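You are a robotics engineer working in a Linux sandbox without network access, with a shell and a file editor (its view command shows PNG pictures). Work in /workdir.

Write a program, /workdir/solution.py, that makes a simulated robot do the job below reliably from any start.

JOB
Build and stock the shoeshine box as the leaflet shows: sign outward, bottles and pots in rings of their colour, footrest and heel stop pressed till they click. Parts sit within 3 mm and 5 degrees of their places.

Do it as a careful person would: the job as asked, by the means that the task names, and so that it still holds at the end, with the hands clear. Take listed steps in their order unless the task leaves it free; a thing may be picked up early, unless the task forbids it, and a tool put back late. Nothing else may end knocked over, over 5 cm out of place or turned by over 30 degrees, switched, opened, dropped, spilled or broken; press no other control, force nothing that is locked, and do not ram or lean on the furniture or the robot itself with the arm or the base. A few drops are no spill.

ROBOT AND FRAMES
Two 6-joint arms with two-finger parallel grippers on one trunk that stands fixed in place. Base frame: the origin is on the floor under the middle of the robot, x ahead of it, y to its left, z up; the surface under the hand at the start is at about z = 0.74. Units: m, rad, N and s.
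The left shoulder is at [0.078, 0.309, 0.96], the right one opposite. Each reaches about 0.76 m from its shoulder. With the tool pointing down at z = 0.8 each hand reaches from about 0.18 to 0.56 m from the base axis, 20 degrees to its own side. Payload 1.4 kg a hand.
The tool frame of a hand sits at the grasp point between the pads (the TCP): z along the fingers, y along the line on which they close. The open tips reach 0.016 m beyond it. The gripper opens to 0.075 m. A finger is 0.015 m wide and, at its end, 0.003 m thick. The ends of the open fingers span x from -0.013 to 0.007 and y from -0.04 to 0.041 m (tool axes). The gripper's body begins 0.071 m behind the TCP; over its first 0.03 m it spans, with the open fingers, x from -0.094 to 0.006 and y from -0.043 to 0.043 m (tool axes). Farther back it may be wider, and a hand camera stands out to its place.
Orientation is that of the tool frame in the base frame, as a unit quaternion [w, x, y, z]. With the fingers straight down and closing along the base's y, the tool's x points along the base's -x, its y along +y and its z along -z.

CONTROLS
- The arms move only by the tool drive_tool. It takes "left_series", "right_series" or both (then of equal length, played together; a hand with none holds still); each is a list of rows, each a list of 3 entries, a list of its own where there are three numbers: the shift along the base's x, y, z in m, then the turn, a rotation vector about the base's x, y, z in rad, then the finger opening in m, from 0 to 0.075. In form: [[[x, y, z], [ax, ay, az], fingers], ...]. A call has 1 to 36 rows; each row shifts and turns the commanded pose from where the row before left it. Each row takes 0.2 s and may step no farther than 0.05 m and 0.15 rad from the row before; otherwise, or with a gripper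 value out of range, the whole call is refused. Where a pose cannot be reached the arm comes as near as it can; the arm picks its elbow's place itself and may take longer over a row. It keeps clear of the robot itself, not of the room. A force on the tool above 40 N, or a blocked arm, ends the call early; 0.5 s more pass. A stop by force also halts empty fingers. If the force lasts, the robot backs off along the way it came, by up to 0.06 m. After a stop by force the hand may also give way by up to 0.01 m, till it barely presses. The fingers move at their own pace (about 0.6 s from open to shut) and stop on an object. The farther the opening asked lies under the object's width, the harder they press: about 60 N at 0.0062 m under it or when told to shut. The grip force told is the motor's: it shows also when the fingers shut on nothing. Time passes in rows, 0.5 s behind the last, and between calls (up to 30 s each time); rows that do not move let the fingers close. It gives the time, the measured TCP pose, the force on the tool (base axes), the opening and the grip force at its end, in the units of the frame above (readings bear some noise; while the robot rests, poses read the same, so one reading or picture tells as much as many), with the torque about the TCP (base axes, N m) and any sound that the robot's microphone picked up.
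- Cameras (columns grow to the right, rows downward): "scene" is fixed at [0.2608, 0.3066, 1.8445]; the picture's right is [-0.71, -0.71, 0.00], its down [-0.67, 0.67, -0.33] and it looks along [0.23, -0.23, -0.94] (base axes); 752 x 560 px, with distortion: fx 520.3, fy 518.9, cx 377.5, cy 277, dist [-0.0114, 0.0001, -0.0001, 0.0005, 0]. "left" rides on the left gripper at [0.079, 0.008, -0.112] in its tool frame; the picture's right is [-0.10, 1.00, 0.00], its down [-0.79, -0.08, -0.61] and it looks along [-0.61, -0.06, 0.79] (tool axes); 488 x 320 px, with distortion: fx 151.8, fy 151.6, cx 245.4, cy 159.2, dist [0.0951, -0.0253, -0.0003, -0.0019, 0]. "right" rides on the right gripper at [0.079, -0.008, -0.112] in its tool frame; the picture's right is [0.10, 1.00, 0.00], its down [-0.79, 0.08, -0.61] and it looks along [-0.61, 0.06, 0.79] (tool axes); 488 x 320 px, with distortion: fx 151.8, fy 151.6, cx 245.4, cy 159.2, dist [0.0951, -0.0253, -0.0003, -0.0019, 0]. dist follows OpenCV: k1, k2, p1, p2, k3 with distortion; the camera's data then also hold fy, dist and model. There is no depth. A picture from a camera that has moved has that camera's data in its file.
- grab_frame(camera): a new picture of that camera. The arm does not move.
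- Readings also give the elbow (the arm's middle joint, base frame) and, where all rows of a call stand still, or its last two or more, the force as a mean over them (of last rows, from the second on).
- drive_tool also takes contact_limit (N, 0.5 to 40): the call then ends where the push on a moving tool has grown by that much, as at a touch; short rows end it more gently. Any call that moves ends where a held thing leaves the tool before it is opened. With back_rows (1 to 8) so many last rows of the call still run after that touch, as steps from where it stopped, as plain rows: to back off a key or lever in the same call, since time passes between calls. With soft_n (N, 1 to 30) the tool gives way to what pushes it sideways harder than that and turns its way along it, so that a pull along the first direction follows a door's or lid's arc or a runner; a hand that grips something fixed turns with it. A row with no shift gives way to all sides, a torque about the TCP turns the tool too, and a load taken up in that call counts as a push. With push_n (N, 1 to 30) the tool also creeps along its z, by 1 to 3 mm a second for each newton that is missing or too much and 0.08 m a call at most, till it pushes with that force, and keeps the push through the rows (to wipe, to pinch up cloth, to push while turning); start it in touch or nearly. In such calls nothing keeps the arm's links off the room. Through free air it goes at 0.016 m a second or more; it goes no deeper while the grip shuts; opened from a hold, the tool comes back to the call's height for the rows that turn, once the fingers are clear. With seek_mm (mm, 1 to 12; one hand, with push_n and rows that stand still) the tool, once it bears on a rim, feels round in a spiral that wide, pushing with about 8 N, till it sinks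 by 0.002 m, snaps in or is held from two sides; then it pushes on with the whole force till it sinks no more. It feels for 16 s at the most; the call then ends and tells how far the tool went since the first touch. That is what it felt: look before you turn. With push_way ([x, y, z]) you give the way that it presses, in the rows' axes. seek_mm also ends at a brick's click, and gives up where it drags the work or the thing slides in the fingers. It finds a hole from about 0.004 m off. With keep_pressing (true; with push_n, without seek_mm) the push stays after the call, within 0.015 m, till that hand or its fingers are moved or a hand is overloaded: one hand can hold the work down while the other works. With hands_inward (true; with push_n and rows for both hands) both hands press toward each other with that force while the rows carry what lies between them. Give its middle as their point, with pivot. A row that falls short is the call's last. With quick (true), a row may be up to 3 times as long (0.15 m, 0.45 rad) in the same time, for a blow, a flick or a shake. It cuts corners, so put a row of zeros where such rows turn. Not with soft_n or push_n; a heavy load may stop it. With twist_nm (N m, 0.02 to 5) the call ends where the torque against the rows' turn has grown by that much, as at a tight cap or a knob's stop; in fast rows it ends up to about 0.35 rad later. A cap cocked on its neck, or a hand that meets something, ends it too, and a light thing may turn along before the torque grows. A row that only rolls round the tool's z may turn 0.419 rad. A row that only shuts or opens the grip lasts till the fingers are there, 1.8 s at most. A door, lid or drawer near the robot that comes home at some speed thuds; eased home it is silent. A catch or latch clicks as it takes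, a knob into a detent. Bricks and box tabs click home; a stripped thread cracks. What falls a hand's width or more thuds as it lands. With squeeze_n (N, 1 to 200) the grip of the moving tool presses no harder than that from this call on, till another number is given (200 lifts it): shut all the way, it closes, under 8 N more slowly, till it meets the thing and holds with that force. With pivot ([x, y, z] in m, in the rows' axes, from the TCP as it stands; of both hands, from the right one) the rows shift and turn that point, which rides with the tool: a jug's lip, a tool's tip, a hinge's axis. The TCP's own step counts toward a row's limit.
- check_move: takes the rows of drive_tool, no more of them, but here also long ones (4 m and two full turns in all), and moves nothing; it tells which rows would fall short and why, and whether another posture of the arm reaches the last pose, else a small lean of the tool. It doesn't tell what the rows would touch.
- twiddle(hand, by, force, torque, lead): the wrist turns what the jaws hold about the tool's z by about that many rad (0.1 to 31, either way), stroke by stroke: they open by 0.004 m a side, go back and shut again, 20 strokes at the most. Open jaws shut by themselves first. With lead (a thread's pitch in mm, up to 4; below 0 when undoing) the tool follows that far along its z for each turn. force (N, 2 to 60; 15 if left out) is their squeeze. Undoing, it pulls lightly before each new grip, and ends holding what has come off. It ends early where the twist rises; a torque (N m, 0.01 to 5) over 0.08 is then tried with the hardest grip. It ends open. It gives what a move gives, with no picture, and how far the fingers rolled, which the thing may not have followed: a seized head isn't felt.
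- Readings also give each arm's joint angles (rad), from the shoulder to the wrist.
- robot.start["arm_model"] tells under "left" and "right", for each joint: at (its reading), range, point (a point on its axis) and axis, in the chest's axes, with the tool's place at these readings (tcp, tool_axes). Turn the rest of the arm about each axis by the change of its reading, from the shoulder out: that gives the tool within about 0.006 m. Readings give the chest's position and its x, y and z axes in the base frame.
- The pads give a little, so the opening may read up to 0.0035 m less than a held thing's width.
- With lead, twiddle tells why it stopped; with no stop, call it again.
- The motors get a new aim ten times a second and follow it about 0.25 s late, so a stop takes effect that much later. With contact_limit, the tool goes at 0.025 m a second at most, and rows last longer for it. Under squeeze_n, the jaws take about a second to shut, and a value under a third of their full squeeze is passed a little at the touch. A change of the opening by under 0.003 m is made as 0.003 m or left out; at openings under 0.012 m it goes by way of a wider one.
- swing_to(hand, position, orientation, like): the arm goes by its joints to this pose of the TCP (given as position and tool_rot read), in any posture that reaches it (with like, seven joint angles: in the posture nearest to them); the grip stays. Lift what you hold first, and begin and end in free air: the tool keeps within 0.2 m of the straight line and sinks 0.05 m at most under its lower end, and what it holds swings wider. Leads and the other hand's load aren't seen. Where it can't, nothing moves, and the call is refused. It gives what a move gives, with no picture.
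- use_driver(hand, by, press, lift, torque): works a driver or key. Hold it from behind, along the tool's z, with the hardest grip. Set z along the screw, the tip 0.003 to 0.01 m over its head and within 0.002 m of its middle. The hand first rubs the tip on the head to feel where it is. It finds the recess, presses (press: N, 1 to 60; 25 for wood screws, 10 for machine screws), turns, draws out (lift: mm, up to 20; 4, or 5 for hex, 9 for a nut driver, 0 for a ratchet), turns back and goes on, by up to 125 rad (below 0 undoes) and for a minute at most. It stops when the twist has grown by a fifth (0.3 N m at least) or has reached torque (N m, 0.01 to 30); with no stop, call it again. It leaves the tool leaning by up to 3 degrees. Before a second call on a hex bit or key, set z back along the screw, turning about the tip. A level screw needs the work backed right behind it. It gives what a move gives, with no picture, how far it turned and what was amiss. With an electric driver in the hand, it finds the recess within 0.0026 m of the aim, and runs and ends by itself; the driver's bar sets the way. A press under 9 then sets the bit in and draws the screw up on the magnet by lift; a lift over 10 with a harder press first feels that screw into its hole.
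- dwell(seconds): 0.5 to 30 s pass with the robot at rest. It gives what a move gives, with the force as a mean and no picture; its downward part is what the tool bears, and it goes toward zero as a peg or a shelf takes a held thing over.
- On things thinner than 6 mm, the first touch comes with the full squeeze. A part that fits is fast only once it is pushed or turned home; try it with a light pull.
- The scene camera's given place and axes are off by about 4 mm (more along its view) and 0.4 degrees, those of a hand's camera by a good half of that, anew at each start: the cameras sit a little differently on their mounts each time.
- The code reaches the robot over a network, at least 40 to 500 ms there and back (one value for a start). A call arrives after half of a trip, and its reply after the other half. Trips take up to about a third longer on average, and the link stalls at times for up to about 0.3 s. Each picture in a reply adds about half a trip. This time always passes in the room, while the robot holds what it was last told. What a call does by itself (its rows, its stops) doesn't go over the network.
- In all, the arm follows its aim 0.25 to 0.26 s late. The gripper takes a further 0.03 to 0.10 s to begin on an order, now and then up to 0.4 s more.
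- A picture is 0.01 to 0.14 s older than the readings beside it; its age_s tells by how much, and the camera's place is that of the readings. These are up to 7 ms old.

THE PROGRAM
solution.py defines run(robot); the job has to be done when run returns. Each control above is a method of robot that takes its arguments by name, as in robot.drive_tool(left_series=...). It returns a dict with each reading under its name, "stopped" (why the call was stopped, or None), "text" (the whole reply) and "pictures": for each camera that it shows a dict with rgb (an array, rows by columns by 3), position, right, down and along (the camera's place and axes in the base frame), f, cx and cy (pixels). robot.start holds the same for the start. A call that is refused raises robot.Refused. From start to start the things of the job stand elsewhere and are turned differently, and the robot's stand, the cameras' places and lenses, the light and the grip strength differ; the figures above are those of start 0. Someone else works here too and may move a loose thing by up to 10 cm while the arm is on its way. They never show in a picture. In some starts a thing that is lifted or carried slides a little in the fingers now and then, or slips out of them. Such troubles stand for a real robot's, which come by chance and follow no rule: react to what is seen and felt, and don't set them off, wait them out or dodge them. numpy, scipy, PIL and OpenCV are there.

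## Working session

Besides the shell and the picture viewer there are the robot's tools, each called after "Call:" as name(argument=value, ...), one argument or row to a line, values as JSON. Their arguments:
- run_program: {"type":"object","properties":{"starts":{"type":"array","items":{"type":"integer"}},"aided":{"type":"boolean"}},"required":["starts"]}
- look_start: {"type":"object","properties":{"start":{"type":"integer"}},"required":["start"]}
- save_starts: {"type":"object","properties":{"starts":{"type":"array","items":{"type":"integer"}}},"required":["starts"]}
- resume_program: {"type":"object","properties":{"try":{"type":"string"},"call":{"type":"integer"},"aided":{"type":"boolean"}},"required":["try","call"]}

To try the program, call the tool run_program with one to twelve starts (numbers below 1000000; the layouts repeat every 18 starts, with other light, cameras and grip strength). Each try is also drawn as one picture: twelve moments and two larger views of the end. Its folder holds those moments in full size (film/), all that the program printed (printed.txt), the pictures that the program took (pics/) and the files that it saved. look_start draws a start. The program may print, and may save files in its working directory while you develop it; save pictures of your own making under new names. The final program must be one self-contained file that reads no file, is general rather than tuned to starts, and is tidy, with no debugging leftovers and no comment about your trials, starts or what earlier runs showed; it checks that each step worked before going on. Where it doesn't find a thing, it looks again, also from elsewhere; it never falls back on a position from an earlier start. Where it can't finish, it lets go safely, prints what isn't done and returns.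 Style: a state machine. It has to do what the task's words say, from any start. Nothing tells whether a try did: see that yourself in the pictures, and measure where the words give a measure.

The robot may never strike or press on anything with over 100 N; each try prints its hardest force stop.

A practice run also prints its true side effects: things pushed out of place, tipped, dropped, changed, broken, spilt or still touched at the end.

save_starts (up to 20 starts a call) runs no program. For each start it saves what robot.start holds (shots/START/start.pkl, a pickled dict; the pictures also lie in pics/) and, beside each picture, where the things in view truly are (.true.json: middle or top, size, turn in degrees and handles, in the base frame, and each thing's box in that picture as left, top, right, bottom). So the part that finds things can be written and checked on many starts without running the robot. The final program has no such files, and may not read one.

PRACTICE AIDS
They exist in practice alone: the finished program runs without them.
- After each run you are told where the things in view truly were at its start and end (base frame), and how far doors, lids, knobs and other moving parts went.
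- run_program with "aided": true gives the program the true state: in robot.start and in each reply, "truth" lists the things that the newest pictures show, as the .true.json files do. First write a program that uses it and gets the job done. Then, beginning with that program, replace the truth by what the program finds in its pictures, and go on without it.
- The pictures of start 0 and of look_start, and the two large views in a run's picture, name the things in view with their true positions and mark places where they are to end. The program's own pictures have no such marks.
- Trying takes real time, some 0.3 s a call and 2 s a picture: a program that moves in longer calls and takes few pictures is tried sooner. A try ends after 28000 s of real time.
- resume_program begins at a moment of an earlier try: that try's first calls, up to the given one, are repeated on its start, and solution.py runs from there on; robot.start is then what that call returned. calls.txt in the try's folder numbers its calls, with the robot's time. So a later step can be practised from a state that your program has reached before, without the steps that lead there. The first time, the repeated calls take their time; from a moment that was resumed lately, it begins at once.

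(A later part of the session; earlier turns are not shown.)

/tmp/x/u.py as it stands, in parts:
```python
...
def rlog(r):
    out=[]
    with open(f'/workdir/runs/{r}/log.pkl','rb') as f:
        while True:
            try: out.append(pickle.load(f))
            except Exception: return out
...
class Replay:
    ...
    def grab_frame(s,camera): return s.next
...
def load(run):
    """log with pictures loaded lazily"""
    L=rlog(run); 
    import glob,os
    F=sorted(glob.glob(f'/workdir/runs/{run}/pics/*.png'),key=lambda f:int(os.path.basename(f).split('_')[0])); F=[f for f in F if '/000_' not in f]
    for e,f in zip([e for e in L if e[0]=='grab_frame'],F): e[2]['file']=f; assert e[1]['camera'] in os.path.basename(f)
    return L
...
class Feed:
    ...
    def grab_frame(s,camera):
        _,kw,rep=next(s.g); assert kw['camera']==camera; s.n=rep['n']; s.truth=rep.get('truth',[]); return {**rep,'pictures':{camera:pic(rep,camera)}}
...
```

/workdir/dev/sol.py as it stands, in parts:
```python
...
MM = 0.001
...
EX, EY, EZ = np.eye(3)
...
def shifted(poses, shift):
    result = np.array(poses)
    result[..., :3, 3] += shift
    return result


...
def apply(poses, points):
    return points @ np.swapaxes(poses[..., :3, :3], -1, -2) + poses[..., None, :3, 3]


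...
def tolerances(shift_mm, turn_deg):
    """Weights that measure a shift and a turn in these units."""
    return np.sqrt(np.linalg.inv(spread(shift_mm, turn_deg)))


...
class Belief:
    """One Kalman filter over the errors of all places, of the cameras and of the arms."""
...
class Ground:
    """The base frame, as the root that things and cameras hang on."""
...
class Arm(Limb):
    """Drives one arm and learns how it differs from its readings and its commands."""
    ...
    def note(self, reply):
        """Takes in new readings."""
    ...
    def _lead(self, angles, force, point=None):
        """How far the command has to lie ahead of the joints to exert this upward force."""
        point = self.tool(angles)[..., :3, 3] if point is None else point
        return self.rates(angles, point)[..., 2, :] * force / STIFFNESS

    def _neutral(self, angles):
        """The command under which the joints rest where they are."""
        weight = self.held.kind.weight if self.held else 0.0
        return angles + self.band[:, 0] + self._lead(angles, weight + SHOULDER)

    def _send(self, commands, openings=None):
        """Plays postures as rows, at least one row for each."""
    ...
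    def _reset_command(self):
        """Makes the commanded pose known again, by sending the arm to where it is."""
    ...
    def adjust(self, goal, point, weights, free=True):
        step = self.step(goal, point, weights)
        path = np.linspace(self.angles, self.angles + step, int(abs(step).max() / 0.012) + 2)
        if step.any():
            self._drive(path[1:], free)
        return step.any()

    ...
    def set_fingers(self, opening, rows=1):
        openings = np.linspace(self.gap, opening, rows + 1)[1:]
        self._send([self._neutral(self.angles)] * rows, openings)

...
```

View /workdir/v/a.png

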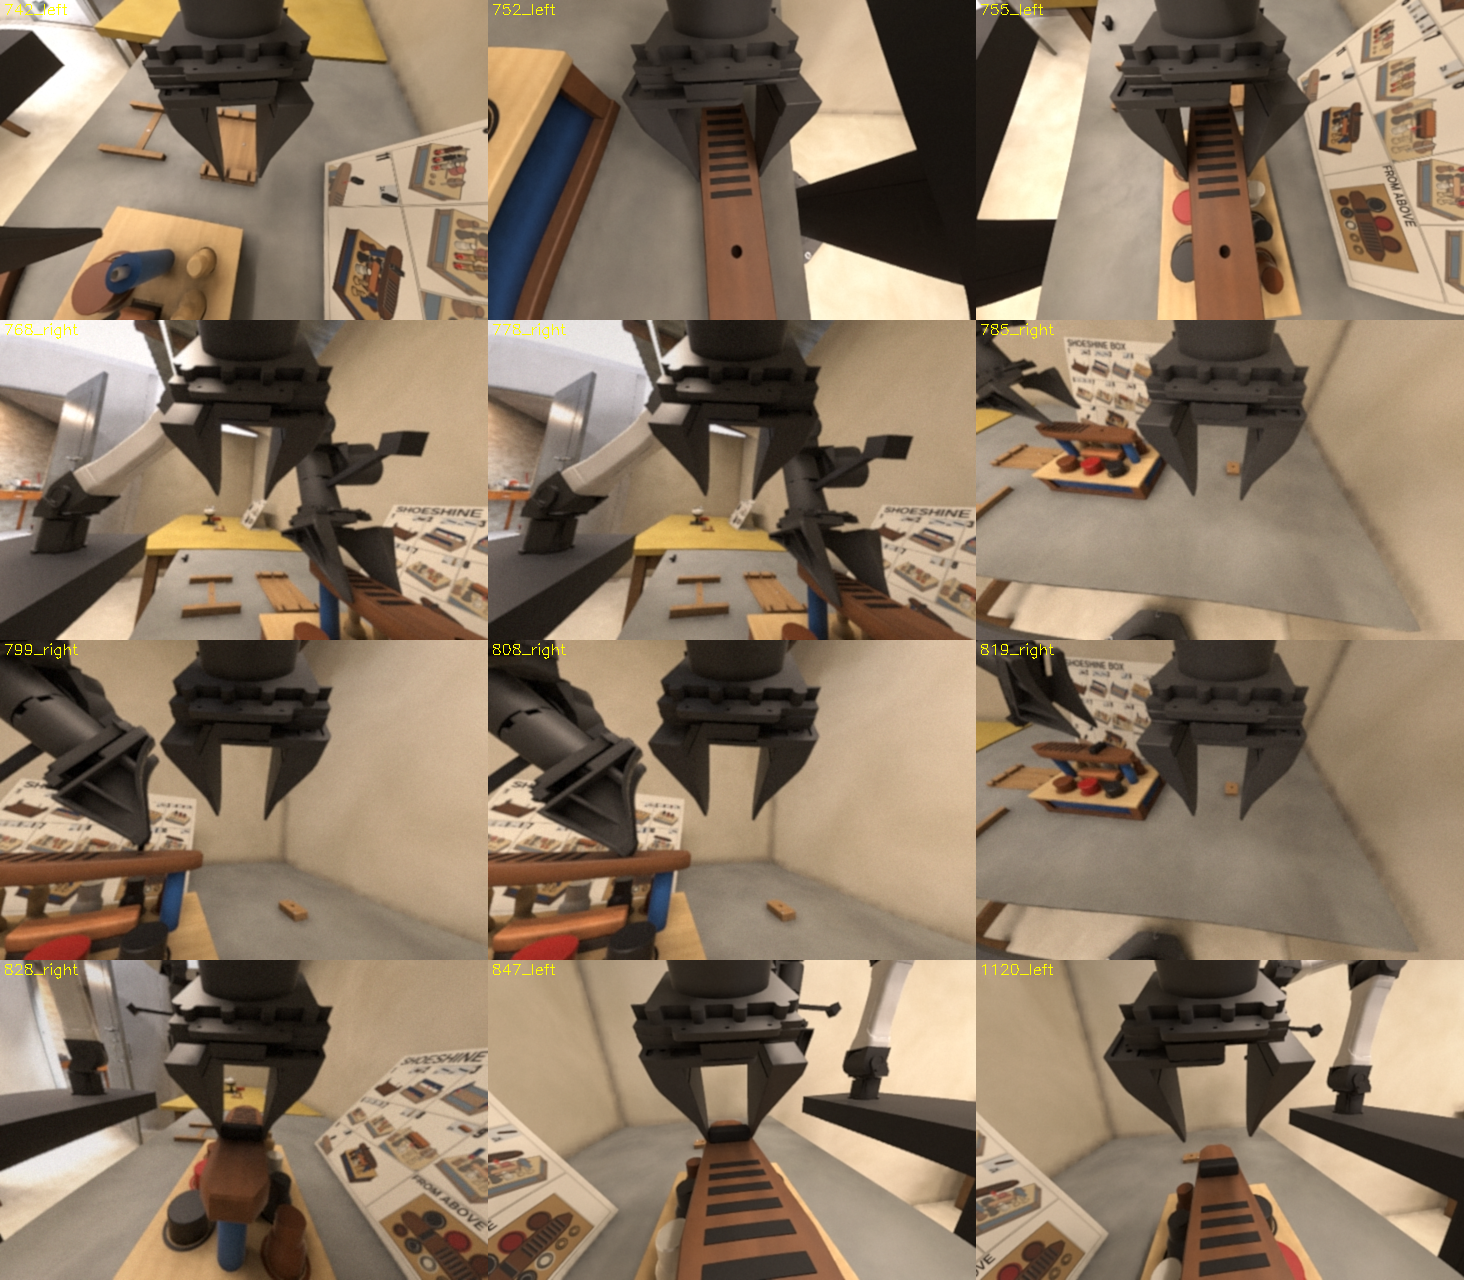

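```bash
cd /workdir; python - <<'E'
import cv2,numpy as np,json
P='runs/035_start103/pics/'
names=['797_right','799_right','802_right','805_right','808_right','819_right','820_left','824_right','826_right','828_right','836_right','840_left','843_left','845_left','847_left','855_left','857_left','861_right','880_right','904_left','929_right','975_left','1096_right','1120_left']
import os
ims=[]
for n in names:
    j=json.load(open(P+n+'.json')); im=cv2.imread(P+n+'.png')
    # darkest blob near expected place
    best=None
    k=int(n.split('_')[0])
    s=min(1,max(0,(k-810)/310))
    p=np.array([0.447+0.052*s,-0.024+0.02*s,0.897])-j['position']
    x,y,z=p@j['right'],p@j['down'],p@j['along']
    u,v=j['cx']+j['f']*x/z,j['cy']+j['f']*y/z
    c=cv2.getRectSubPix(im,(100,80),(float(u),float(v)))[::-1,::-1]
    c=cv2.resize(c,None,fx=2.5,fy=2.5,interpolation=cv2.INTER_CUBIC)
    c=(255*(c/255.)**0.65).astype(np.uint8).copy()
    cv2.putText(c,n,(3,14),0,0.5,(0,255,255),1); ims.append(c)
cv2.imwrite('v/a.png',np.vstack([np.hstack(ims[i:i+6]) for i in range(0,24,6)]))
E
cat dev/fin.py
```

```text
# last true pose of each part against its seat (aided runs); prints those over 1.9 mm or 2 degrees
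from u import *; import sol as S, glob
for run in [r.split('/')[-1] for a in sys.argv[1:] for r in sorted(glob.glob(f'/workdir/runs/{a}_*'))]:
    L=rlog(run); T=[e.get('truth',[]) for n,kw,e in L if n=='grab_frame']; K=S.catalogue() if 'K' not in dir() else K; res={}
    for i,tr in enumerate(T):
        f=[t for t in tr if t['name']=='box frame']
        if not f: continue
        F=tpose(S,f[0]); P=[t['centre'] for t in tr if t['name']=='pillar' and t['centre'][2]>.83 and np.linalg.norm(np.subtract(t['centre'],f[0]['centre']))<.095]
        for st in S.STEPS:
            G=F@st.seat; m=G[:3,3]+(0,0,K[st.name].shape.corners[:,2].max()/2)+G[:3,0]*.0015*(st.name=='footrest')
            for t in tr:
                if st.name.startswith(tname(t)) and np.linalg.norm(t['centre']-m)<.017:
                    per=360/K[st.name].folds; y=(t['yaw']-f[0]['yaw']-st.yaw+per/2)%per-per/2 if per>20 else 0
                    res[st.name]=(np.round((t['centre']-m)*1e3,1),t['tilt'],y,len(T)-i)
    print(run,len(res),'; '.join('%s %s t%d y%d'%(n,d.tolist(),t,y)+(' old%d'%a)*(a>12) for n,(d,t,y,a) in res.items() if np.linalg.norm(d)>2.3 or t>2 or abs(y)>2))
```

View /workdir/v/a.png

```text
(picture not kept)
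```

```bash
cd /workdir; cp solution.py /tmp/final_035.py; cat > solution.py <<'E'
def run(robot):
    def show(r):
        print(r['time_s'], r.get('heard'), r['stopped'], r['left_position'], r['left_wrist_force'], r['left_finger_gap'])
    def truth():
        for c in ('left', 'right'):
            r = robot.grab_frame(camera=c)
            print(c, r.get('heard'), [(t['name'], t['centre'], t['yaw'], t['tilt']) for t in r.get('truth', []) if t['name'] in ('heel stop', 'footrest', 'box frame')])
    print(robot.start['text']); print(robot.start.get('heard'))
    truth()
    z = lambda d, n: [[[0, 0, d / n], [0, 0, 0], 0.0]] * n + [[[0, 0, 0], [0, 0, 0], 0.0]] * 3
    show(robot.drive_tool(left_series=z(0, 1)))
    for d in (0.008, 0.008, 0.006):
        show(robot.drive_tool(left_series=z(d, 4))); truth()
E
```

```text
(no output)
```

Call:
resume_program(
  try="035_start103",
  call=757,
  aided=true,
)

```text
start 103: the program ran to its end; ended at 1424 s after 12 calls; force stops 0; side effects: sb stop is still touched; picture: runs/036_start103/film.png
truly, at the start (base frame, m): box frame middle [0.447, 0.016, 0.811], turned 89.0 degrees; sign panel middle [0.505, 0.335, 0.765], turned -90.0 degrees; long panel middle [0.585, 0.335, 0.765], turned -90.0 degrees; end panel middle [0.545, 0.41, 0.765], turned -90.0 degrees; end panel middle [0.545, 0.26, 0.765], turned -90.0 degrees; brown dye bottle middle [0.547, -0.266, 0.787], turned -89.0 degrees; black dye bottle middle [0.507, -0.16, 0.787], turned -57.0 degrees; white dye bottle middle [0.434, -0.31, 0.787], turned 112.0 degrees; round dauber middle [0.386, -0.158, 0.788], turned -81.0 degrees; round dauber middle [0.356, -0.327, 0.788], turned -80.0 degrees; black cream pot middle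 [0.59, -0.135, 0.777], turned -133.0 degrees; red cream pot middle [0.561, -0.395, 0.777], turned 177.0 degrees; brown cream pot middle [0.48, -0.247, 0.777], turned -33.0 degrees; well deck middle [0.355, 0.335, 0.76], turned -90.0 degrees; buffing brush middle [0.415, -0.458, 0.755], turned 60.0 degrees; pillar middle [0.361, -0.236, 0.775], turned -43.0 degrees
truly, at the end (base frame, m): box frame middle [0.499, 0.037, 0.811], turned 88.0 degrees; long panel middle [0.429, 0.04, 0.773], turned -92.0 degrees; end panel middle [0.495, -0.081, 0.773], turned 178.0 degrees; end panel middle [0.503, 0.155, 0.773], turned 178.0 degrees; brown dye bottle middle [0.542, -0.047, 0.799], turned -90.0 degrees; white dye bottle middle [0.546, 0.046, 0.799], turned 158.0 degrees; round dauber middle [0.546, 0.091, 0.8], turned -29.0 degrees; round dauber middle [0.547, 0.128, 0.8], turned -69.0 degrees; black cream pot middle [0.452, -0.024, 0.789], turned -115.0 degrees; red cream pot middle [0.456, 0.038, 0.789], turned -156.0 degrees; brown cream pot middle [0.457, 0.099, 0.789], turned -16.0 degrees; well deck middle [0.499, 0.038, 0.798], turned 88.0 degrees; buffing brush middle [0.499, 0.036, 0.812], turned 89.0 degrees; pillar middle [0.496, -0.048, 0.837], turned -21.0 degrees; pillar middle [0.502, 0.122, 0.837], turned 134.0 degrees; footrest middle [0.499, 0.039, 0.881], turned 88.0 degrees
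time_s: 1414.8
left_position: [0.4953, 0.0035, 0.912]
left_tool_rot: [0.33, 0.627, 0.62, -0.339]
left_wrist_force: [-1.1, 0.2, 0.6]
left_moment: [-0.01, -0.01, 0.03]
left_finger_gap: 0.0389
left_grip_force: 58.6
left_joint angles: [0.394, 0.71, 0.0, 1.318, 0.607, 0.684, -0.944]
left_elbow: [0.2381, 0.226, 1.16]
right_position: [0.2805, -0.3021, 0.9779]
right_tool_rot: [0.042, 0.006, 0.999, -0.011]
right_wrist_force: [-0.2, -1.0, -0.6]
right_moment: [0.01, -0.01, 0.0]
right_finger_gap: 0.0441
right_grip_force: 0.1
right_joint angles: [0.005, -0.106, 0.0, 1.923, 1.241, 1.595, 0.016]
right_elbow: [0.052, -0.3, 1.2231]
right joints allow a turn about the tool's z of: [2.094, -2.269]
chest position: [0.0002, 0.0001, 0.9601]
chest axes: [[1.0, 0.0, 0.0], [0.0, 1.0, 0.0], [0.0, 0.0, 1.0]]
None
left None [('box frame', [0.499, 0.037, 0.811], 88.0, 0)]
right None [('box frame', [0.499, 0.037, 0.811], 88.0, 0)]
1416.7 None None [0.4954, 0.0035, 0.912] [-1.2, 0.8, -0.1] 0.0389
1418.8 None None [0.4953, 0.0041, 0.9136] [-3.9, 0.7, -2.0] 0.0389
left None [('box frame', [0.499, 0.037, 0.811], 88.0, 0)]
right None [('box frame', [0.499, 0.037, 0.811], 88.0, 0)]
1421.3 None None [0.4952, 0.0042, 0.9183] [-3.0, -0.1, -3.0] 0.0389
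left None [('box frame', [0.499, 0.037, 0.811], 88.0, 0)]
right None [('box frame', [0.499, 0.037, 0.811], 88.0, 0)]
1423.8 None None [0.4937, 0.0039, 0.9223] [-1.2, 0.5, -1.4] 0.0389
left None [('box frame', [0.499, 0.037, 0.811], 88.0, 0)]
right None [('box frame', [0.499, 0.037, 0.811], 88.0, 0)]
```

```bash
cd /workdir; sed -i 's/^    truth()$//; s/; truth()$//' solution.py; sed -i "s/print(robot.start\['text'\]); print(robot.start.get('heard'))/show(robot.start)/" solution.py; tail -8 solution.py
```

```text
            r = robot.grab_frame(camera=c)
            print(c, r.get('heard'), [(t['name'], t['centre'], t['yaw'], t['tilt']) for t in r.get('truth', []) if t['name'] in ('heel stop', 'footrest', 'box frame')])
    show(robot.start)

    z = lambda d, n: [[[0, 0, d / n], [0, 0, 0], 0.0]] * n + [[[0, 0, 0], [0, 0, 0], 0.0]] * 3
    show(robot.drive_tool(left_series=z(0, 1)))
    for d in (0.008, 0.008, 0.006):
        show(robot.drive_tool(left_series=z(d, 4)))
```

Call:
resume_program(
  try="035_start103",
  call=762,
  aided=true,
)

```text
start 103: the program ran to its end; ended at 1441 s after 4 calls; force stops 0; side effects: sb stop is still touched; picture: runs/037_start103/film.png
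truly, at the start (base frame, m): box frame middle [0.447, 0.016, 0.811], turned 89.0 degrees; sign panel middle [0.505, 0.335, 0.765], turned -90.0 degrees; long panel middle [0.585, 0.335, 0.765], turned -90.0 degrees; end panel middle [0.545, 0.41, 0.765], turned -90.0 degrees; end panel middle [0.545, 0.26, 0.765], turned -90.0 degrees; brown dye bottle middle [0.547, -0.266, 0.787], turned -89.0 degrees; black dye bottle middle [0.507, -0.16, 0.787], turned -57.0 degrees; white dye bottle middle [0.434, -0.31, 0.787], turned 112.0 degrees; round dauber middle [0.386, -0.158, 0.788], turned -81.0 degrees; round dauber middle [0.356, -0.327, 0.788], turned -80.0 degrees; black cream pot middle [0.59, -0.135, 0.777], turned -133.0 degrees; red cream pot middle [0.561, -0.395, 0.777], turned 177.0 degrees; brown cream pot middle [0.48, -0.247, 0.777], turned -33.0 degrees; well deck middle [0.355, 0.335, 0.76], turned -90.0 degrees; buffing brush middle [0.415, -0.458, 0.755], turned 60.0 degrees; pillar middle [0.361, -0.236, 0.775], turned -43.0 degrees
truly, at the end (base frame, m): box frame middle [0.499, 0.037, 0.811], turned 88.0 degrees; long panel middle [0.429, 0.04, 0.773], turned -92.0 degrees; end panel middle [0.495, -0.081, 0.773], turned 178.0 degrees; end panel middle [0.503, 0.155, 0.773], turned 178.0 degrees; brown dye bottle middle [0.542, -0.047, 0.799], turned -90.0 degrees; white dye bottle middle [0.546, 0.046, 0.799], turned 158.0 degrees; round dauber middle [0.546, 0.091, 0.8], turned -29.0 degrees; round dauber middle [0.547, 0.128, 0.8], turned -69.0 degrees; black cream pot middle [0.452, -0.024, 0.789], turned -115.0 degrees; red cream pot middle [0.456, 0.038, 0.789], turned -156.0 degrees; brown cream pot middle [0.457, 0.1, 0.789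], turned -16.0 degrees; well deck middle [0.499, 0.038, 0.798], turned 88.0 degrees; buffing brush middle [0.499, 0.036, 0.812], turned 89.0 degrees; pillar middle [0.496, -0.048, 0.837], turned -21.0 degrees; pillar middle [0.502, 0.122, 0.837], turned 134.0 degrees; footrest middle [0.499, 0.039, 0.881], turned 88.0 degrees
1433.5 None None [0.4954, 0.003, 0.9116] [0.5, 0.1, 1.8] 0.0389
1435.0 None None [0.4955, 0.003, 0.9117] [0.3, 0.6, -0.5] 0.0389
1437.0 None None [0.4948, 0.0032, 0.913] [-1.3, -0.6, -1.9] 0.0389
1439.1 None None [0.495, 0.0037, 0.9185] [-2.1, 0.4, -2.4] 0.0389
1441.2 None None [0.4941, 0.0036, 0.9219] [-1.6, 0.9, -1.5] 0.0389
```

```bash
cd /workdir; cat > /tmp/probe.py <<'E'

def run(robot):
    def show(tag):
        r = arm.reply
        print(tag, r.get('heard'), r['stopped'], r['left_position'], r['left_wrist_force'], r['left_moment'], r['left_finger_gap'])
    robot.start['pictures'] = {'left': robot.grab_frame(camera='left')['pictures']['left']}
    arm = Arm(robot, 'left', Ground(Belief()))
    arm.note(robot.start); arm.opening = 0; arm._reset_command()
    def press(force):
        point = apply(arm.pose, 13.3 * MM * EZ)[0]
        base, lead = arm._neutral(arm.angles), arm._lead(arm.posture, 1.0, point)
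        arm._send(base + np.outer(-np.r_[np.arange(4, force, 4), [force] * 4], lead)); show('hold %d' % force)
        arm._send(base + np.outer(-np.r_[np.arange(force, 0, -6), 0], lead)); show('off')
    press(39)
    for rise in (4, 3):
        if arm.clicked: break
        arm.set_fingers(0.05, 3)
        goal = shifted(arm.pose, rise * MM * EZ)
        for _ in range(2): arm.adjust(goal, goal[:3, 3], tolerances(0.5, 1.5))
        arm.set_fingers(0); show('regrip')
        robot.grab_frame(camera='left')
        for f in (14, 22, 30, 39):
            if not arm.clicked: press(f)
E
cat /tmp/final_035.py /tmp/probe.py > solution.py
```

```text
(no output)
```

Call:
resume_program(
  try="035_start103",
  call=757,
  aided=true,
)

```text
start 103: the program crashed; ended at 1420 s after 3 calls; force stops 0; side effects: sb footrest is still touched; sb stop is still touched; picture: runs/038_start103/film.png
truly, at the start (base frame, m): box frame middle [0.447, 0.016, 0.811], turned 89.0 degrees; sign panel middle [0.505, 0.335, 0.765], turned -90.0 degrees; long panel middle [0.585, 0.335, 0.765], turned -90.0 degrees; end panel middle [0.545, 0.41, 0.765], turned -90.0 degrees; end panel middle [0.545, 0.26, 0.765], turned -90.0 degrees; brown dye bottle middle [0.547, -0.266, 0.787], turned -89.0 degrees; black dye bottle middle [0.507, -0.16, 0.787], turned -57.0 degrees; white dye bottle middle [0.434, -0.31, 0.787], turned 112.0 degrees; round dauber middle [0.386, -0.158, 0.788], turned -81.0 degrees; round dauber middle [0.356, -0.327, 0.788], turned -80.0 degrees; black cream pot middle [0.59, -0.135, 0.777], turned -133.0 degrees; red cream pot middle [0.561, -0.395, 0.777], turned 177.0 degrees; brown cream pot middle [0.48, -0.247, 0.777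], turned -33.0 degrees; well deck middle [0.355, 0.335, 0.76], turned -90.0 degrees; buffing brush middle [0.415, -0.458, 0.755], turned 60.0 degrees; pillar middle [0.361, -0.236, 0.775], turned -43.0 degrees
truly, at the end (base frame, m): box frame middle [0.499, 0.037, 0.811], turned 88.0 degrees; long panel middle [0.429, 0.04, 0.773], turned -92.0 degrees; end panel middle [0.495, -0.081, 0.773], turned 178.0 degrees; end panel middle [0.503, 0.155, 0.773], turned 178.0 degrees; brown dye bottle middle [0.542, -0.046, 0.799], turned -90.0 degrees; white dye bottle middle [0.546, 0.046, 0.799], turned 158.0 degrees; round dauber middle [0.546, 0.091, 0.8], turned -29.0 degrees; round dauber middle [0.547, 0.128, 0.8], turned -70.0 degrees; black cream pot middle [0.452, -0.024, 0.789], turned -115.0 degrees; red cream pot middle [0.456, 0.038, 0.789], turned -156.0 degrees; brown cream pot middle [0.457, 0.1, 0.789], turned -16.0 degrees; well deck middle [0.499, 0.038, 0.798], turned 88.0 degrees; buffing brush middle [0.499, 0.036, 0.812], turned 89.0 degrees; pillar middle [0.496, -0.048, 0.837], turned -21.0 degrees; pillar middle [0.502, 0.122, 0.837], turned 134.0 degrees; footrest middle [0.499, 0.039, 0.881], turned 88.0 degrees
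Traceback (most recent call last):
  File "solution.py", line 2826, in run
    press(39)
    ~~~~~^^^^
  File "solution.py", line 2824, in press
    arm._send(base + np.outer(-np.r_[np.arange(4, force, 4), [force] * 4], lead)); show('hold %d' % force)
    ~~~~~~~~~^^^^^^^^^^^^^^^^^^^^^^^^^^^^^^^^^^^^^^^^^^^^^^^^^^^^^^^^^^^^^^^^^^^^
  File "solution.py", line 1213, in _send
    raise Mishap(self.reply["stopped"] or f"the {self.side} arm fell short")
<run_path>.Mishap: stopped in row 13 (left hand): the arm was blocked (hand on something outside); the commanded pose is now the measured one
```

```bash
cd /workdir; sed -i 's/\[force\] \* 4/[force] * 2/; s/^    press(39)$/    press(30)/; s/(14, 22, 30, 39)/(14, 22, 30)/' /tmp/probe.py; cat /tmp/final_035.py /tmp/probe.py > solution.py
```

```text
(no output)
```

Call:
resume_program(
  try="035_start103",
  call=757,
  aided=true,
)

```text
start 103: the program ran to its end; ended at 1420 s after 4 calls; force stops 0; side effects: sb stop is still touched; picture: runs/039_start103/film.png
truly, at the start (base frame, m): box frame middle [0.447, 0.016, 0.811], turned 89.0 degrees; sign panel middle [0.505, 0.335, 0.765], turned -90.0 degrees; long panel middle [0.585, 0.335, 0.765], turned -90.0 degrees; end panel middle [0.545, 0.41, 0.765], turned -90.0 degrees; end panel middle [0.545, 0.26, 0.765], turned -90.0 degrees; brown dye bottle middle [0.547, -0.266, 0.787], turned -89.0 degrees; black dye bottle middle [0.507, -0.16, 0.787], turned -57.0 degrees; white dye bottle middle [0.434, -0.31, 0.787], turned 112.0 degrees; round dauber middle [0.386, -0.158, 0.788], turned -81.0 degrees; round dauber middle [0.356, -0.327, 0.788], turned -80.0 degrees; black cream pot middle [0.59, -0.135, 0.777], turned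 -133.0 degrees; red cream pot middle [0.561, -0.395, 0.777], turned 177.0 degrees; brown cream pot middle [0.48, -0.247, 0.777], turned -33.0 degrees; well deck middle [0.355, 0.335, 0.76], turned -90.0 degrees; buffing brush middle [0.415, -0.458, 0.755], turned 60.0 degrees; pillar middle [0.361, -0.236, 0.775], turned -43.0 degrees
truly, at the end (base frame, m): box frame middle [0.499, 0.037, 0.811], turned 88.0 degrees; long panel middle [0.429, 0.04, 0.773], turned -92.0 degrees; end panel middle [0.495, -0.081, 0.773], turned 178.0 degrees; end panel middle [0.503, 0.155, 0.773], turned 178.0 degrees; brown dye bottle middle [0.542, -0.047, 0.799], turned -90.0 degrees; white dye bottle middle [0.546, 0.046, 0.799], turned 158.0 degrees; round dauber middle [0.546, 0.091, 0.8], turned -29.0 degrees; round dauber middle [0.547, 0.128, 0.8], turned -70.0 degrees; black cream pot middle [0.452, -0.024, 0.789], turned -115.0 degrees; red cream pot middle [0.456, 0.038, 0.789], turned -156.0 degrees; brown cream pot middle [0.457, 0.1, 0.789], turned -16.0 degrees; well deck middle [0.499, 0.038, 0.798], turned 88.0 degrees; buffing brush middle [0.499, 0.036, 0.812], turned 89.0 degrees; pillar middle [0.496, -0.048, 0.837], turned -21.0 degrees; pillar middle [0.502, 0.122, 0.837], turned 134.0 degrees; footrest middle [0.499, 0.039, 0.881], turned 88.0 degrees
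hold 30 snap None [0.4911, 0.0064, 0.8953] [2.7, -3.1, 25.5] [-0.39, -0.19, 0.17] 0.0389
off pop None [0.4951, 0.0025, 0.9129] [0.0, -0.2, -0.4] [-0.02, -0.02, -0.02] 0.0391
```

```bash
cd /workdir; cp /tmp/final_035.py solution.py; grep -h -o "heard[^/]*" runs/0[23]*/trace.txt | sort | uniq -c; grep "pop" runs/0*/trace.txt | cut -c1-160 | head -20; cat dev/u.py | head -40
```

```text
    102 heard: snap
      1 heard: thud 
import pickle, numpy as np, cv2, json, sys, time
np.set_printoptions(precision=2,suppress=True,linewidth=170)
def rlog(r):
    out=[]
    with open(f'/workdir/runs/{r}/log.pkl','rb') as f:
        while True:
            try: out.append(pickle.load(f))
            except Exception: return out
def wr(n,im): cv2.imwrite(f'/workdir/v/{n}.png',np.ascontiguousarray(np.clip(im,0,255).astype(np.uint8)[...,::-1]))
def tile(ims,cols):
    h=max(i.shape[0] for i in ims);w=max(i.shape[1] for i in ims);rows=(len(ims)+cols-1)//cols
    M=np.zeros((rows*h,cols*w,3),np.uint8)
    for k,i in enumerate(ims): M[k//cols*h:k//cols*h+i.shape[0],k%cols*w:k%cols*w+i.shape[1]]=i
    return M
class Stub:
    def __init__(s,start): s.start=start
def moves(L,S):
    """yields (side, chain, q0, cmds, q1, kw, reply) of each drive call"""
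    r=Stub(L[0][2]); b=S.Belief(); A={h:S.Arm(r,h,b) for h in('left','right')}
    for n,kw,rep in L[1:]:
        if n!='drive_tool': continue
        for h,a in A.items():
            q0=a.angles; a.reply=rep; a.angles=a.solve(a._read_tool())
            if h+'_series' in kw:
                C=[a.command]
                for row in kw[h+'_series']: C.append(S.nudged(C[-1],np.r_[row[0],row[1]]))
                a.command=a._read_tool() if rep['stopped'] else C[-1]
                yield h,a,q0,a.solve(np.array(C)),a.angles,kw,rep
TN={'box frame':'frame','well deck':'deck','buffing brush':'brush','round dauber':'dauber','end panel':'end panel','pillar':'pillar'}
def tname(t): return TN.get(t['name'],t['name'].replace(' dye','').replace(' cream',''))
def tpose(S,t): return S.pose(np.array(t['centre'])*(1,1,0)+(0,0,t['foot_top_z'][0]))@S.turned(S.EZ,np.radians(t['yaw']))
class Replay:
    def __init__(s,L): s.start=L[0][2]; s.next=None
    def grab_frame(s,camera): return s.next
def replay(S,L,W,r):
    """yields (view, reply) for each logged picture"""
    for n,kw,rep in L[1:]:
        if n=='drive_tool':
            for a in W.arms:
                if a.side+'_series' in kw: a.note(rep)
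```

```bash
cd /workdir; cat > /tmp/probe.py <<'E'

def run(robot):
    def show(tag):
        r = arm.reply
        print(tag, r.get('heard'), r['stopped'], r['left_position'], r['left_wrist_force'], r['left_moment'], r['left_finger_gap'])
    robot.start['pictures'] = {'left': robot.grab_frame(camera='left')['pictures']['left']}
    arm = Arm(robot, 'left', Ground(Belief()))
    arm.note(robot.start); arm.opening = 0; arm._reset_command(); show('reset')
    def press(force):
        point = apply(arm.pose, 13.3 * MM * EZ)[0]
        base, lead = arm._neutral(arm.angles), arm._lead(arm.posture, 1.0, point)
        arm._send(base + np.outer(-np.r_[np.arange(4, force, 4), [force] * 5, np.arange(force, 0, -6), 0], lead)); show('press %d' % force)
    press(30)
    point = apply(arm.pose, 13.3 * MM * EZ)[0]
    base, lead = arm._neutral(arm.angles), arm._lead(arm.posture, 1.0, point)
    for f in (2, 4, 6, 9, 12, 16):
        arm._send([base + lead * f] * 2); show('pull %d' % f)
E
cat /tmp/final_035.py /tmp/probe.py > solution.py
```

```text
(no output)
```

Call:
resume_program(
  try="035_start103",
  call=757,
  aided=true,
)

```text
start 103: the program ran to its end; ended at 1427 s after 9 calls; force stops 0; side effects: sb stop is still touched; picture: runs/040_start103/film.png
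truly, at the start (base frame, m): box frame middle [0.447, 0.016, 0.811], turned 89.0 degrees; sign panel middle [0.505, 0.335, 0.765], turned -90.0 degrees; long panel middle [0.585, 0.335, 0.765], turned -90.0 degrees; end panel middle [0.545, 0.41, 0.765], turned -90.0 degrees; end panel middle [0.545, 0.26, 0.765], turned -90.0 degrees; brown dye bottle middle [0.547, -0.266, 0.787], turned -89.0 degrees; black dye bottle middle [0.507, -0.16, 0.787], turned -57.0 degrees; white dye bottle middle [0.434, -0.31, 0.787], turned 112.0 degrees; round dauber middle [0.386, -0.158, 0.788], turned -81.0 degrees; round dauber middle [0.356, -0.327, 0.788], turned -80.0 degrees; black cream pot middle [0.59, -0.135, 0.777], turned -133.0 degrees; red cream pot middle [0.561, -0.395, 0.777], turned 177.0 degrees; brown cream pot middle [0.48, -0.247, 0.777], turned -33.0 degrees; well deck middle [0.355, 0.335, 0.76], turned -90.0 degrees; buffing brush middle [0.415, -0.458, 0.755], turned 60.0 degrees; pillar middle [0.361, -0.236, 0.775], turned -43.0 degrees
truly, at the end (base frame, m): box frame middle [0.499, 0.037, 0.811], turned 88.0 degrees; long panel middle [0.429, 0.039, 0.773], turned -92.0 degrees; end panel middle [0.495, -0.081, 0.773], turned 178.0 degrees; end panel middle [0.503, 0.155, 0.773], turned 178.0 degrees; brown dye bottle middle [0.542, -0.047, 0.799], turned -90.0 degrees; black dye bottle middle [0.544, -0.002, 0.799], turned -35.0 degrees; white dye bottle middle [0.546, 0.046, 0.799], turned 158.0 degrees; round dauber middle [0.546, 0.091, 0.8], turned -29.0 degrees; round dauber middle [0.547, 0.127, 0.8], turned -69.0 degrees; black cream pot middle [0.453, -0.024, 0.789], turned -115.0 degrees; red cream pot middle [0.456, 0.038,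 0.789], turned -156.0 degrees; brown cream pot middle [0.457, 0.099, 0.789], turned -16.0 degrees; well deck middle [0.499, 0.037, 0.798], turned 88.0 degrees; buffing brush middle [0.499, 0.036, 0.812], turned 89.0 degrees; pillar middle [0.496, -0.048, 0.837], turned -21.0 degrees; pillar middle [0.502, 0.122, 0.837], turned 134.0 degrees
reset None None [0.4952, 0.0033, 0.9121] [-1.1, 0.9, -0.5] [-0.02, -0.01, -0.01] 0.0389
press 30 None None [0.4956, 0.0028, 0.9125] [1.6, -0.8, 0.6] [0.0, -0.07, -0.03] 0.0391
pull 2 None None [0.4957, 0.0026, 0.9136] [1.7, 0.1, -0.8] [0.06, 0.01, 0.03] 0.0391
pull 4 None None [0.4955, 0.0019, 0.9143] [-0.1, 0.7, -2.2] [0.06, 0.02, 0.0] 0.0391
pull 6 None None [0.4957, 0.0018, 0.9156] [1.0, 0.7, -3.2] [0.1, -0.01, 0.03] 0.0391
pull 9 None None [0.496, 0.0019, 0.918] [-1.6, 2.8, -6.4] [0.09, -0.03, 0.04] 0.0391
pull 12 None None [0.5077, -0.0114, 0.9632] [0.0, -0.1, -1.8] [0.16, 0.03, 0.06] 0.0391
pull 16 None None [0.5097, -0.0184, 0.9855] [0.6, -1.0, -1.7] [0.07, 0.03, 0.03] 0.0391
```

```bash
cd /workdir; cat > /tmp/probe.py <<'E'

def run(robot):
    def show(tag):
        r = arm.reply
        print(tag, r.get('heard'), r['stopped'], r['left_position'], r['left_wrist_force'], r['left_moment'], r['left_finger_gap'])
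        if 'pop' in str(r.get('heard')): arm.clicked = False
    robot.start['pictures'] = {'left': robot.grab_frame(camera='left')['pictures']['left']}
    arm = Arm(robot, 'left', Ground(Belief()))
    arm.note(robot.start); arm.opening = 0; arm._reset_command()
    def press(force):
        point = apply(arm.pose, 13.3 * MM * EZ)[0]
        base, lead = arm._neutral(arm.angles), arm._lead(arm.posture, 1.0, point)
        arm._send(base + np.outer(-np.r_[np.arange(4, force, 4), [force] * 2], lead)); show('hold %d' % force)
        if arm.clicked:
            for f in np.r_[np.arange(force - 6, 0, -6), 0]:
                arm._send([base - f * lead]); show('  %d' % f)
        else:
            arm._send(base + np.outer(-np.r_[np.arange(force, 0, -6), 0], lead))
    for f in (14, 22, 30, 35):
        if not arm.clicked: press(f)
    for rise in (4, 3):
        if arm.clicked: break
        arm.set_fingers(0.05, 3)
        goal = shifted(arm.pose, rise * MM * EZ)
        for _ in range(2): arm.adjust(goal, goal[:3, 3], tolerances(0.5, 1.5))
        arm.set_fingers(0); show('regrip')
        robot.grab_frame(camera='left')
        for f in (14, 22, 30, 35):
            if not arm.clicked: press(f)
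E
cat /tmp/final_035.py /tmp/probe.py > solution.py
```

```text
(no output)
```

Call:
resume_program(
  try="035_start103",
  call=757,
  aided=true,
)

```text
start 103: the program ran to its end; ended at 1427 s after 8 calls; force stops 0; side effects: sb footrest is still touched; sb stop is still touched; picture: runs/041_start103/film.png
truly, at the start (base frame, m): box frame middle [0.447, 0.016, 0.811], turned 89.0 degrees; sign panel middle [0.505, 0.335, 0.765], turned -90.0 degrees; long panel middle [0.585, 0.335, 0.765], turned -90.0 degrees; end panel middle [0.545, 0.41, 0.765], turned -90.0 degrees; end panel middle [0.545, 0.26, 0.765], turned -90.0 degrees; brown dye bottle middle [0.547, -0.266, 0.787], turned -89.0 degrees; black dye bottle middle [0.507, -0.16, 0.787], turned -57.0 degrees; white dye bottle middle [0.434, -0.31, 0.787], turned 112.0 degrees; round dauber middle [0.386, -0.158, 0.788], turned -81.0 degrees; round dauber middle [0.356, -0.327, 0.788], turned -80.0 degrees; black cream pot middle [0.59, -0.135, 0.777], turned -133.0 degrees; red cream pot middle [0.561, -0.395, 0.777], turned 177.0 degrees; brown cream pot middle [0.48, -0.247, 0.777], turned -33.0 degrees; well deck middle [0.355, 0.335, 0.76], turned -90.0 degrees; buffing brush middle [0.415, -0.458, 0.755], turned 60.0 degrees; pillar middle [0.361, -0.236, 0.775], turned -43.0 degrees
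truly, at the end (base frame, m): box frame middle [0.499, 0.037, 0.811], turned 88.0 degrees; long panel middle [0.429, 0.04, 0.773], turned -92.0 degrees; end panel middle [0.495, -0.081, 0.773], turned 178.0 degrees; end panel middle [0.503, 0.155, 0.773], turned 178.0 degrees; brown dye bottle middle [0.542, -0.047, 0.799], turned -90.0 degrees; white dye bottle middle [0.546, 0.046, 0.799], turned 158.0 degrees; round dauber middle [0.546, 0.091, 0.8], turned -29.0 degrees; round dauber middle [0.547, 0.128, 0.8], turned -69.0 degrees; black cream pot middle [0.452, -0.024, 0.789], turned -115.0 degrees; red cream pot middle [0.456, 0.038, 0.789], turned -156.0 degrees; brown cream pot middle [0.457, 0.1, 0.789], turned -16.0 degrees; well deck middle [0.499, 0.038, 0.798], turned 88.0 degrees; buffing brush middle [0.499, 0.036, 0.812], turned 89.0 degrees; pillar middle [0.496, -0.048, 0.837], turned -21.0 degrees; pillar middle [0.502, 0.122, 0.837], turned 134.0 degrees; footrest middle [0.499, 0.039, 0.881], turned 88.0 degrees
hold 14 None None [0.4941, 0.0049, 0.9066] [3.1, -1.8, 14.5] [-0.04, -0.01, 0.01] 0.0389
hold 22 None None [0.492, 0.0062, 0.9014] [1.6, -0.1, 19.0] [-0.21, -0.11, 0.03] 0.0389
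hold 30 None None [0.4904, 0.0054, 0.8957] [3.7, -2.0, 25.0] [-0.29, 0.03, -0.11] 0.0389
```

```bash
cd /workdir; python - <<'E'
s=open('/tmp/probe.py').read()
s=s.replace("""    for f in (14, 22, 30, 35):
        if not arm.clicked: press(f)
    for rise""","    for rise").replace("np.arange(force, 0, -6), 0], lead))\n","np.arange(force, 0, -6), 0], lead)); show('off')\n")
open('/tmp/probe.py','w').write(s)
E
cat /tmp/final_035.py /tmp/probe.py > solution.py
```

```text
(no output)
```

Call:
resume_program(
  try="035_start103",
  call=757,
  aided=true,
)

```text
start 103: the program ran to its end; ended at 1430 s after 13 calls; force stops 0; side effects: sb stop is still touched; picture: runs/042_start103/film.png
truly, at the start (base frame, m): box frame middle [0.447, 0.016, 0.811], turned 89.0 degrees; sign panel middle [0.505, 0.335, 0.765], turned -90.0 degrees; long panel middle [0.585, 0.335, 0.765], turned -90.0 degrees; end panel middle [0.545, 0.41, 0.765], turned -90.0 degrees; end panel middle [0.545, 0.26, 0.765], turned -90.0 degrees; brown dye bottle middle [0.547, -0.266, 0.787], turned -89.0 degrees; black dye bottle middle [0.507, -0.16, 0.787], turned -57.0 degrees; white dye bottle middle [0.434, -0.31, 0.787], turned 112.0 degrees; round dauber middle [0.386, -0.158, 0.788], turned -81.0 degrees; round dauber middle [0.356, -0.327, 0.788], turned -80.0 degrees; black cream pot middle [0.59, -0.135, 0.777], turned -133.0 degrees; red cream pot middle [0.561, -0.395, 0.777], turned 177.0 degrees; brown cream pot middle [0.48, -0.247, 0.777], turned -33.0 degrees; well deck middle [0.355, 0.335, 0.76], turned -90.0 degrees; buffing brush middle [0.415, -0.458, 0.755], turned 60.0 degrees; pillar middle [0.361, -0.236, 0.775], turned -43.0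 degrees
truly, at the end (base frame, m): box frame middle [0.499, 0.037, 0.811], turned 88.0 degrees; long panel middle [0.429, 0.04, 0.773], turned -92.0 degrees; end panel middle [0.495, -0.081, 0.773], turned 178.0 degrees; end panel middle [0.503, 0.155, 0.773], turned 178.0 degrees; brown dye bottle middle [0.542, -0.047, 0.799], turned -90.0 degrees; white dye bottle middle [0.546, 0.046, 0.799], turned 158.0 degrees; round dauber middle [0.546, 0.091, 0.8], turned -29.0 degrees; round dauber middle [0.547, 0.128, 0.8], turned -69.0 degrees; black cream pot middle [0.452, -0.024, 0.789], turned -115.0 degrees; red cream pot middle [0.456, 0.038, 0.789], turned -156.0 degrees; brown cream pot middle [0.457, 0.1, 0.789], turned -16.0 degrees; well deck middle [0.499, 0.038, 0.798], turned 88.0 degrees; buffing brush middle [0.499, 0.036, 0.812], turned 89.0 degrees; pillar middle [0.496, -0.048, 0.837], turned -21.0 degrees; pillar middle [0.502, 0.122, 0.837], turned 134.0 degrees; footrest middle [0.499, 0.039, 0.881], turned 88.0 degrees
regrip None None [0.4949, 0.0025, 0.9164] [1.5, -0.5, -0.3] [-0.04, 0.04, -0.02] 0.0391
hold 14 None None [0.4939, 0.0044, 0.9107] [3.4, -1.4, 15.1] [-0.05, 0.04, -0.02] 0.0391
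off None None [0.4945, 0.0021, 0.9164] [0.6, 0.5, 1.2] [0.04, 0.02, 0.0] 0.0391
hold 22 snap None [0.4917, 0.0051, 0.9066] [1.0, -1.9, 17.3] [-0.25, 0.07, -0.02] 0.0391
  16 None None [0.4929, 0.0038, 0.909] [-0.8, -0.2, 13.5] [-0.15, 0.0, 0.0] 0.0389
  10 None None [0.4943, 0.0038, 0.9111] [0.6, 0.4, 9.0] [-0.12, -0.08, -0.04] 0.0389
  4 None None [0.4949, 0.0031, 0.9138] [0.2, 0.9, 3.1] [-0.05, -0.14, 0.0] 0.0389
  0 None None [0.4948, 0.0024, 0.9152] [0.4, 1.8, -0.5] [0.0, -0.17, 0.01] 0.0389
```

```bash
cd /workdir; cp /tmp/final_035.py solution.py; grep -n "clicked\|\.clicks" src/*.py dev/*.py | cut -c1-200; cd dev; python - <<'E'
from u import *; import glob, collections
c=collections.Counter()
for r in sorted(glob.glob('/workdir/runs/03[234]_*/log.pkl')):
    for n,kw,e in rlog(r.split('/')[-2]):
        if n in('grab_frame','drive_tool','dwell','swing_to') and e.get('heard'): c[n,str(e['heard'])]+=1
print(c)
E
```

```text
src/50_arm.py:186:        self.clicked = self.adrift = False
src/50_arm.py:286:            self.clicked |= any(word in str(self.reply.get("heard")) for word in ("click", "snap"))
src/90_job.py:23:        self.placed, self.clicked = {}, set()
src/90_job.py:235:        arm.clicked, self.watcher = False, None
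src/90_job.py:256:            if not self.step.clicks:
src/90_job.py:259:            if not self.step.clicks or self.tries["refit", self.step]:
src/90_job.py:417:        if last and self.hop.final and self.step.clicks:
src/90_job.py:434:            if not arm.clicked and force < arm.strength(point):
src/90_job.py:436:                trace("press", force, arm.clicked, self._height() / MM) #DEV
src/90_job.py:457:        if self.hop.final and arm.clicked:
src/90_job.py:458:            self.clicked.add(self.step)
src/90_job.py:482:        elif step.clicks and step not in self.clicked:
src/90_job.py:483:            self.problem = f"the {thing.name} has not clicked"
src/90_job.py:494:            if arm.clicked or arm.opening > 0 or arm.held is self.frame:
dev/sol.py:1109:        self.clicked = self.adrift = False
dev/sol.py:1209:            self.clicked |= any(word in str(self.reply.get("heard")) for word in ("click", "snap"))
dev/sol.py:2329:        self.placed, self.clicked = {}, set()
dev/sol.py:2541:        arm.clicked, self.watcher = False, None
dev/sol.py:2562:            if not self.step.clicks:
dev/sol.py:2565:            if not self.step.clicks or self.tries["refit", self.step]:
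dev/sol.py:2723:        if last and self.hop.final and self.step.clicks:
dev/sol.py:2740:            if not arm.clicked and force < arm.strength(point):
dev/sol.py:2742:                trace("press", force, arm.clicked, self._height() / MM) #DEV
dev/sol.py:2763:        if self.hop.final and arm.clicked:
dev/sol.py:2764:            self.clicked.add(self.step)
dev/sol.py:2788:        elif step.clicks and step not in self.clicked:
dev/sol.py:2789:            self.problem = f"the {thing.name} has not clicked"
dev/sol.py:2800:            if arm.clicked or arm.opening > 0 or arm.held is self.frame:
Counter({('drive_tool', 'snap'): 64, ('drive_tool', 'thud'): 1})
```

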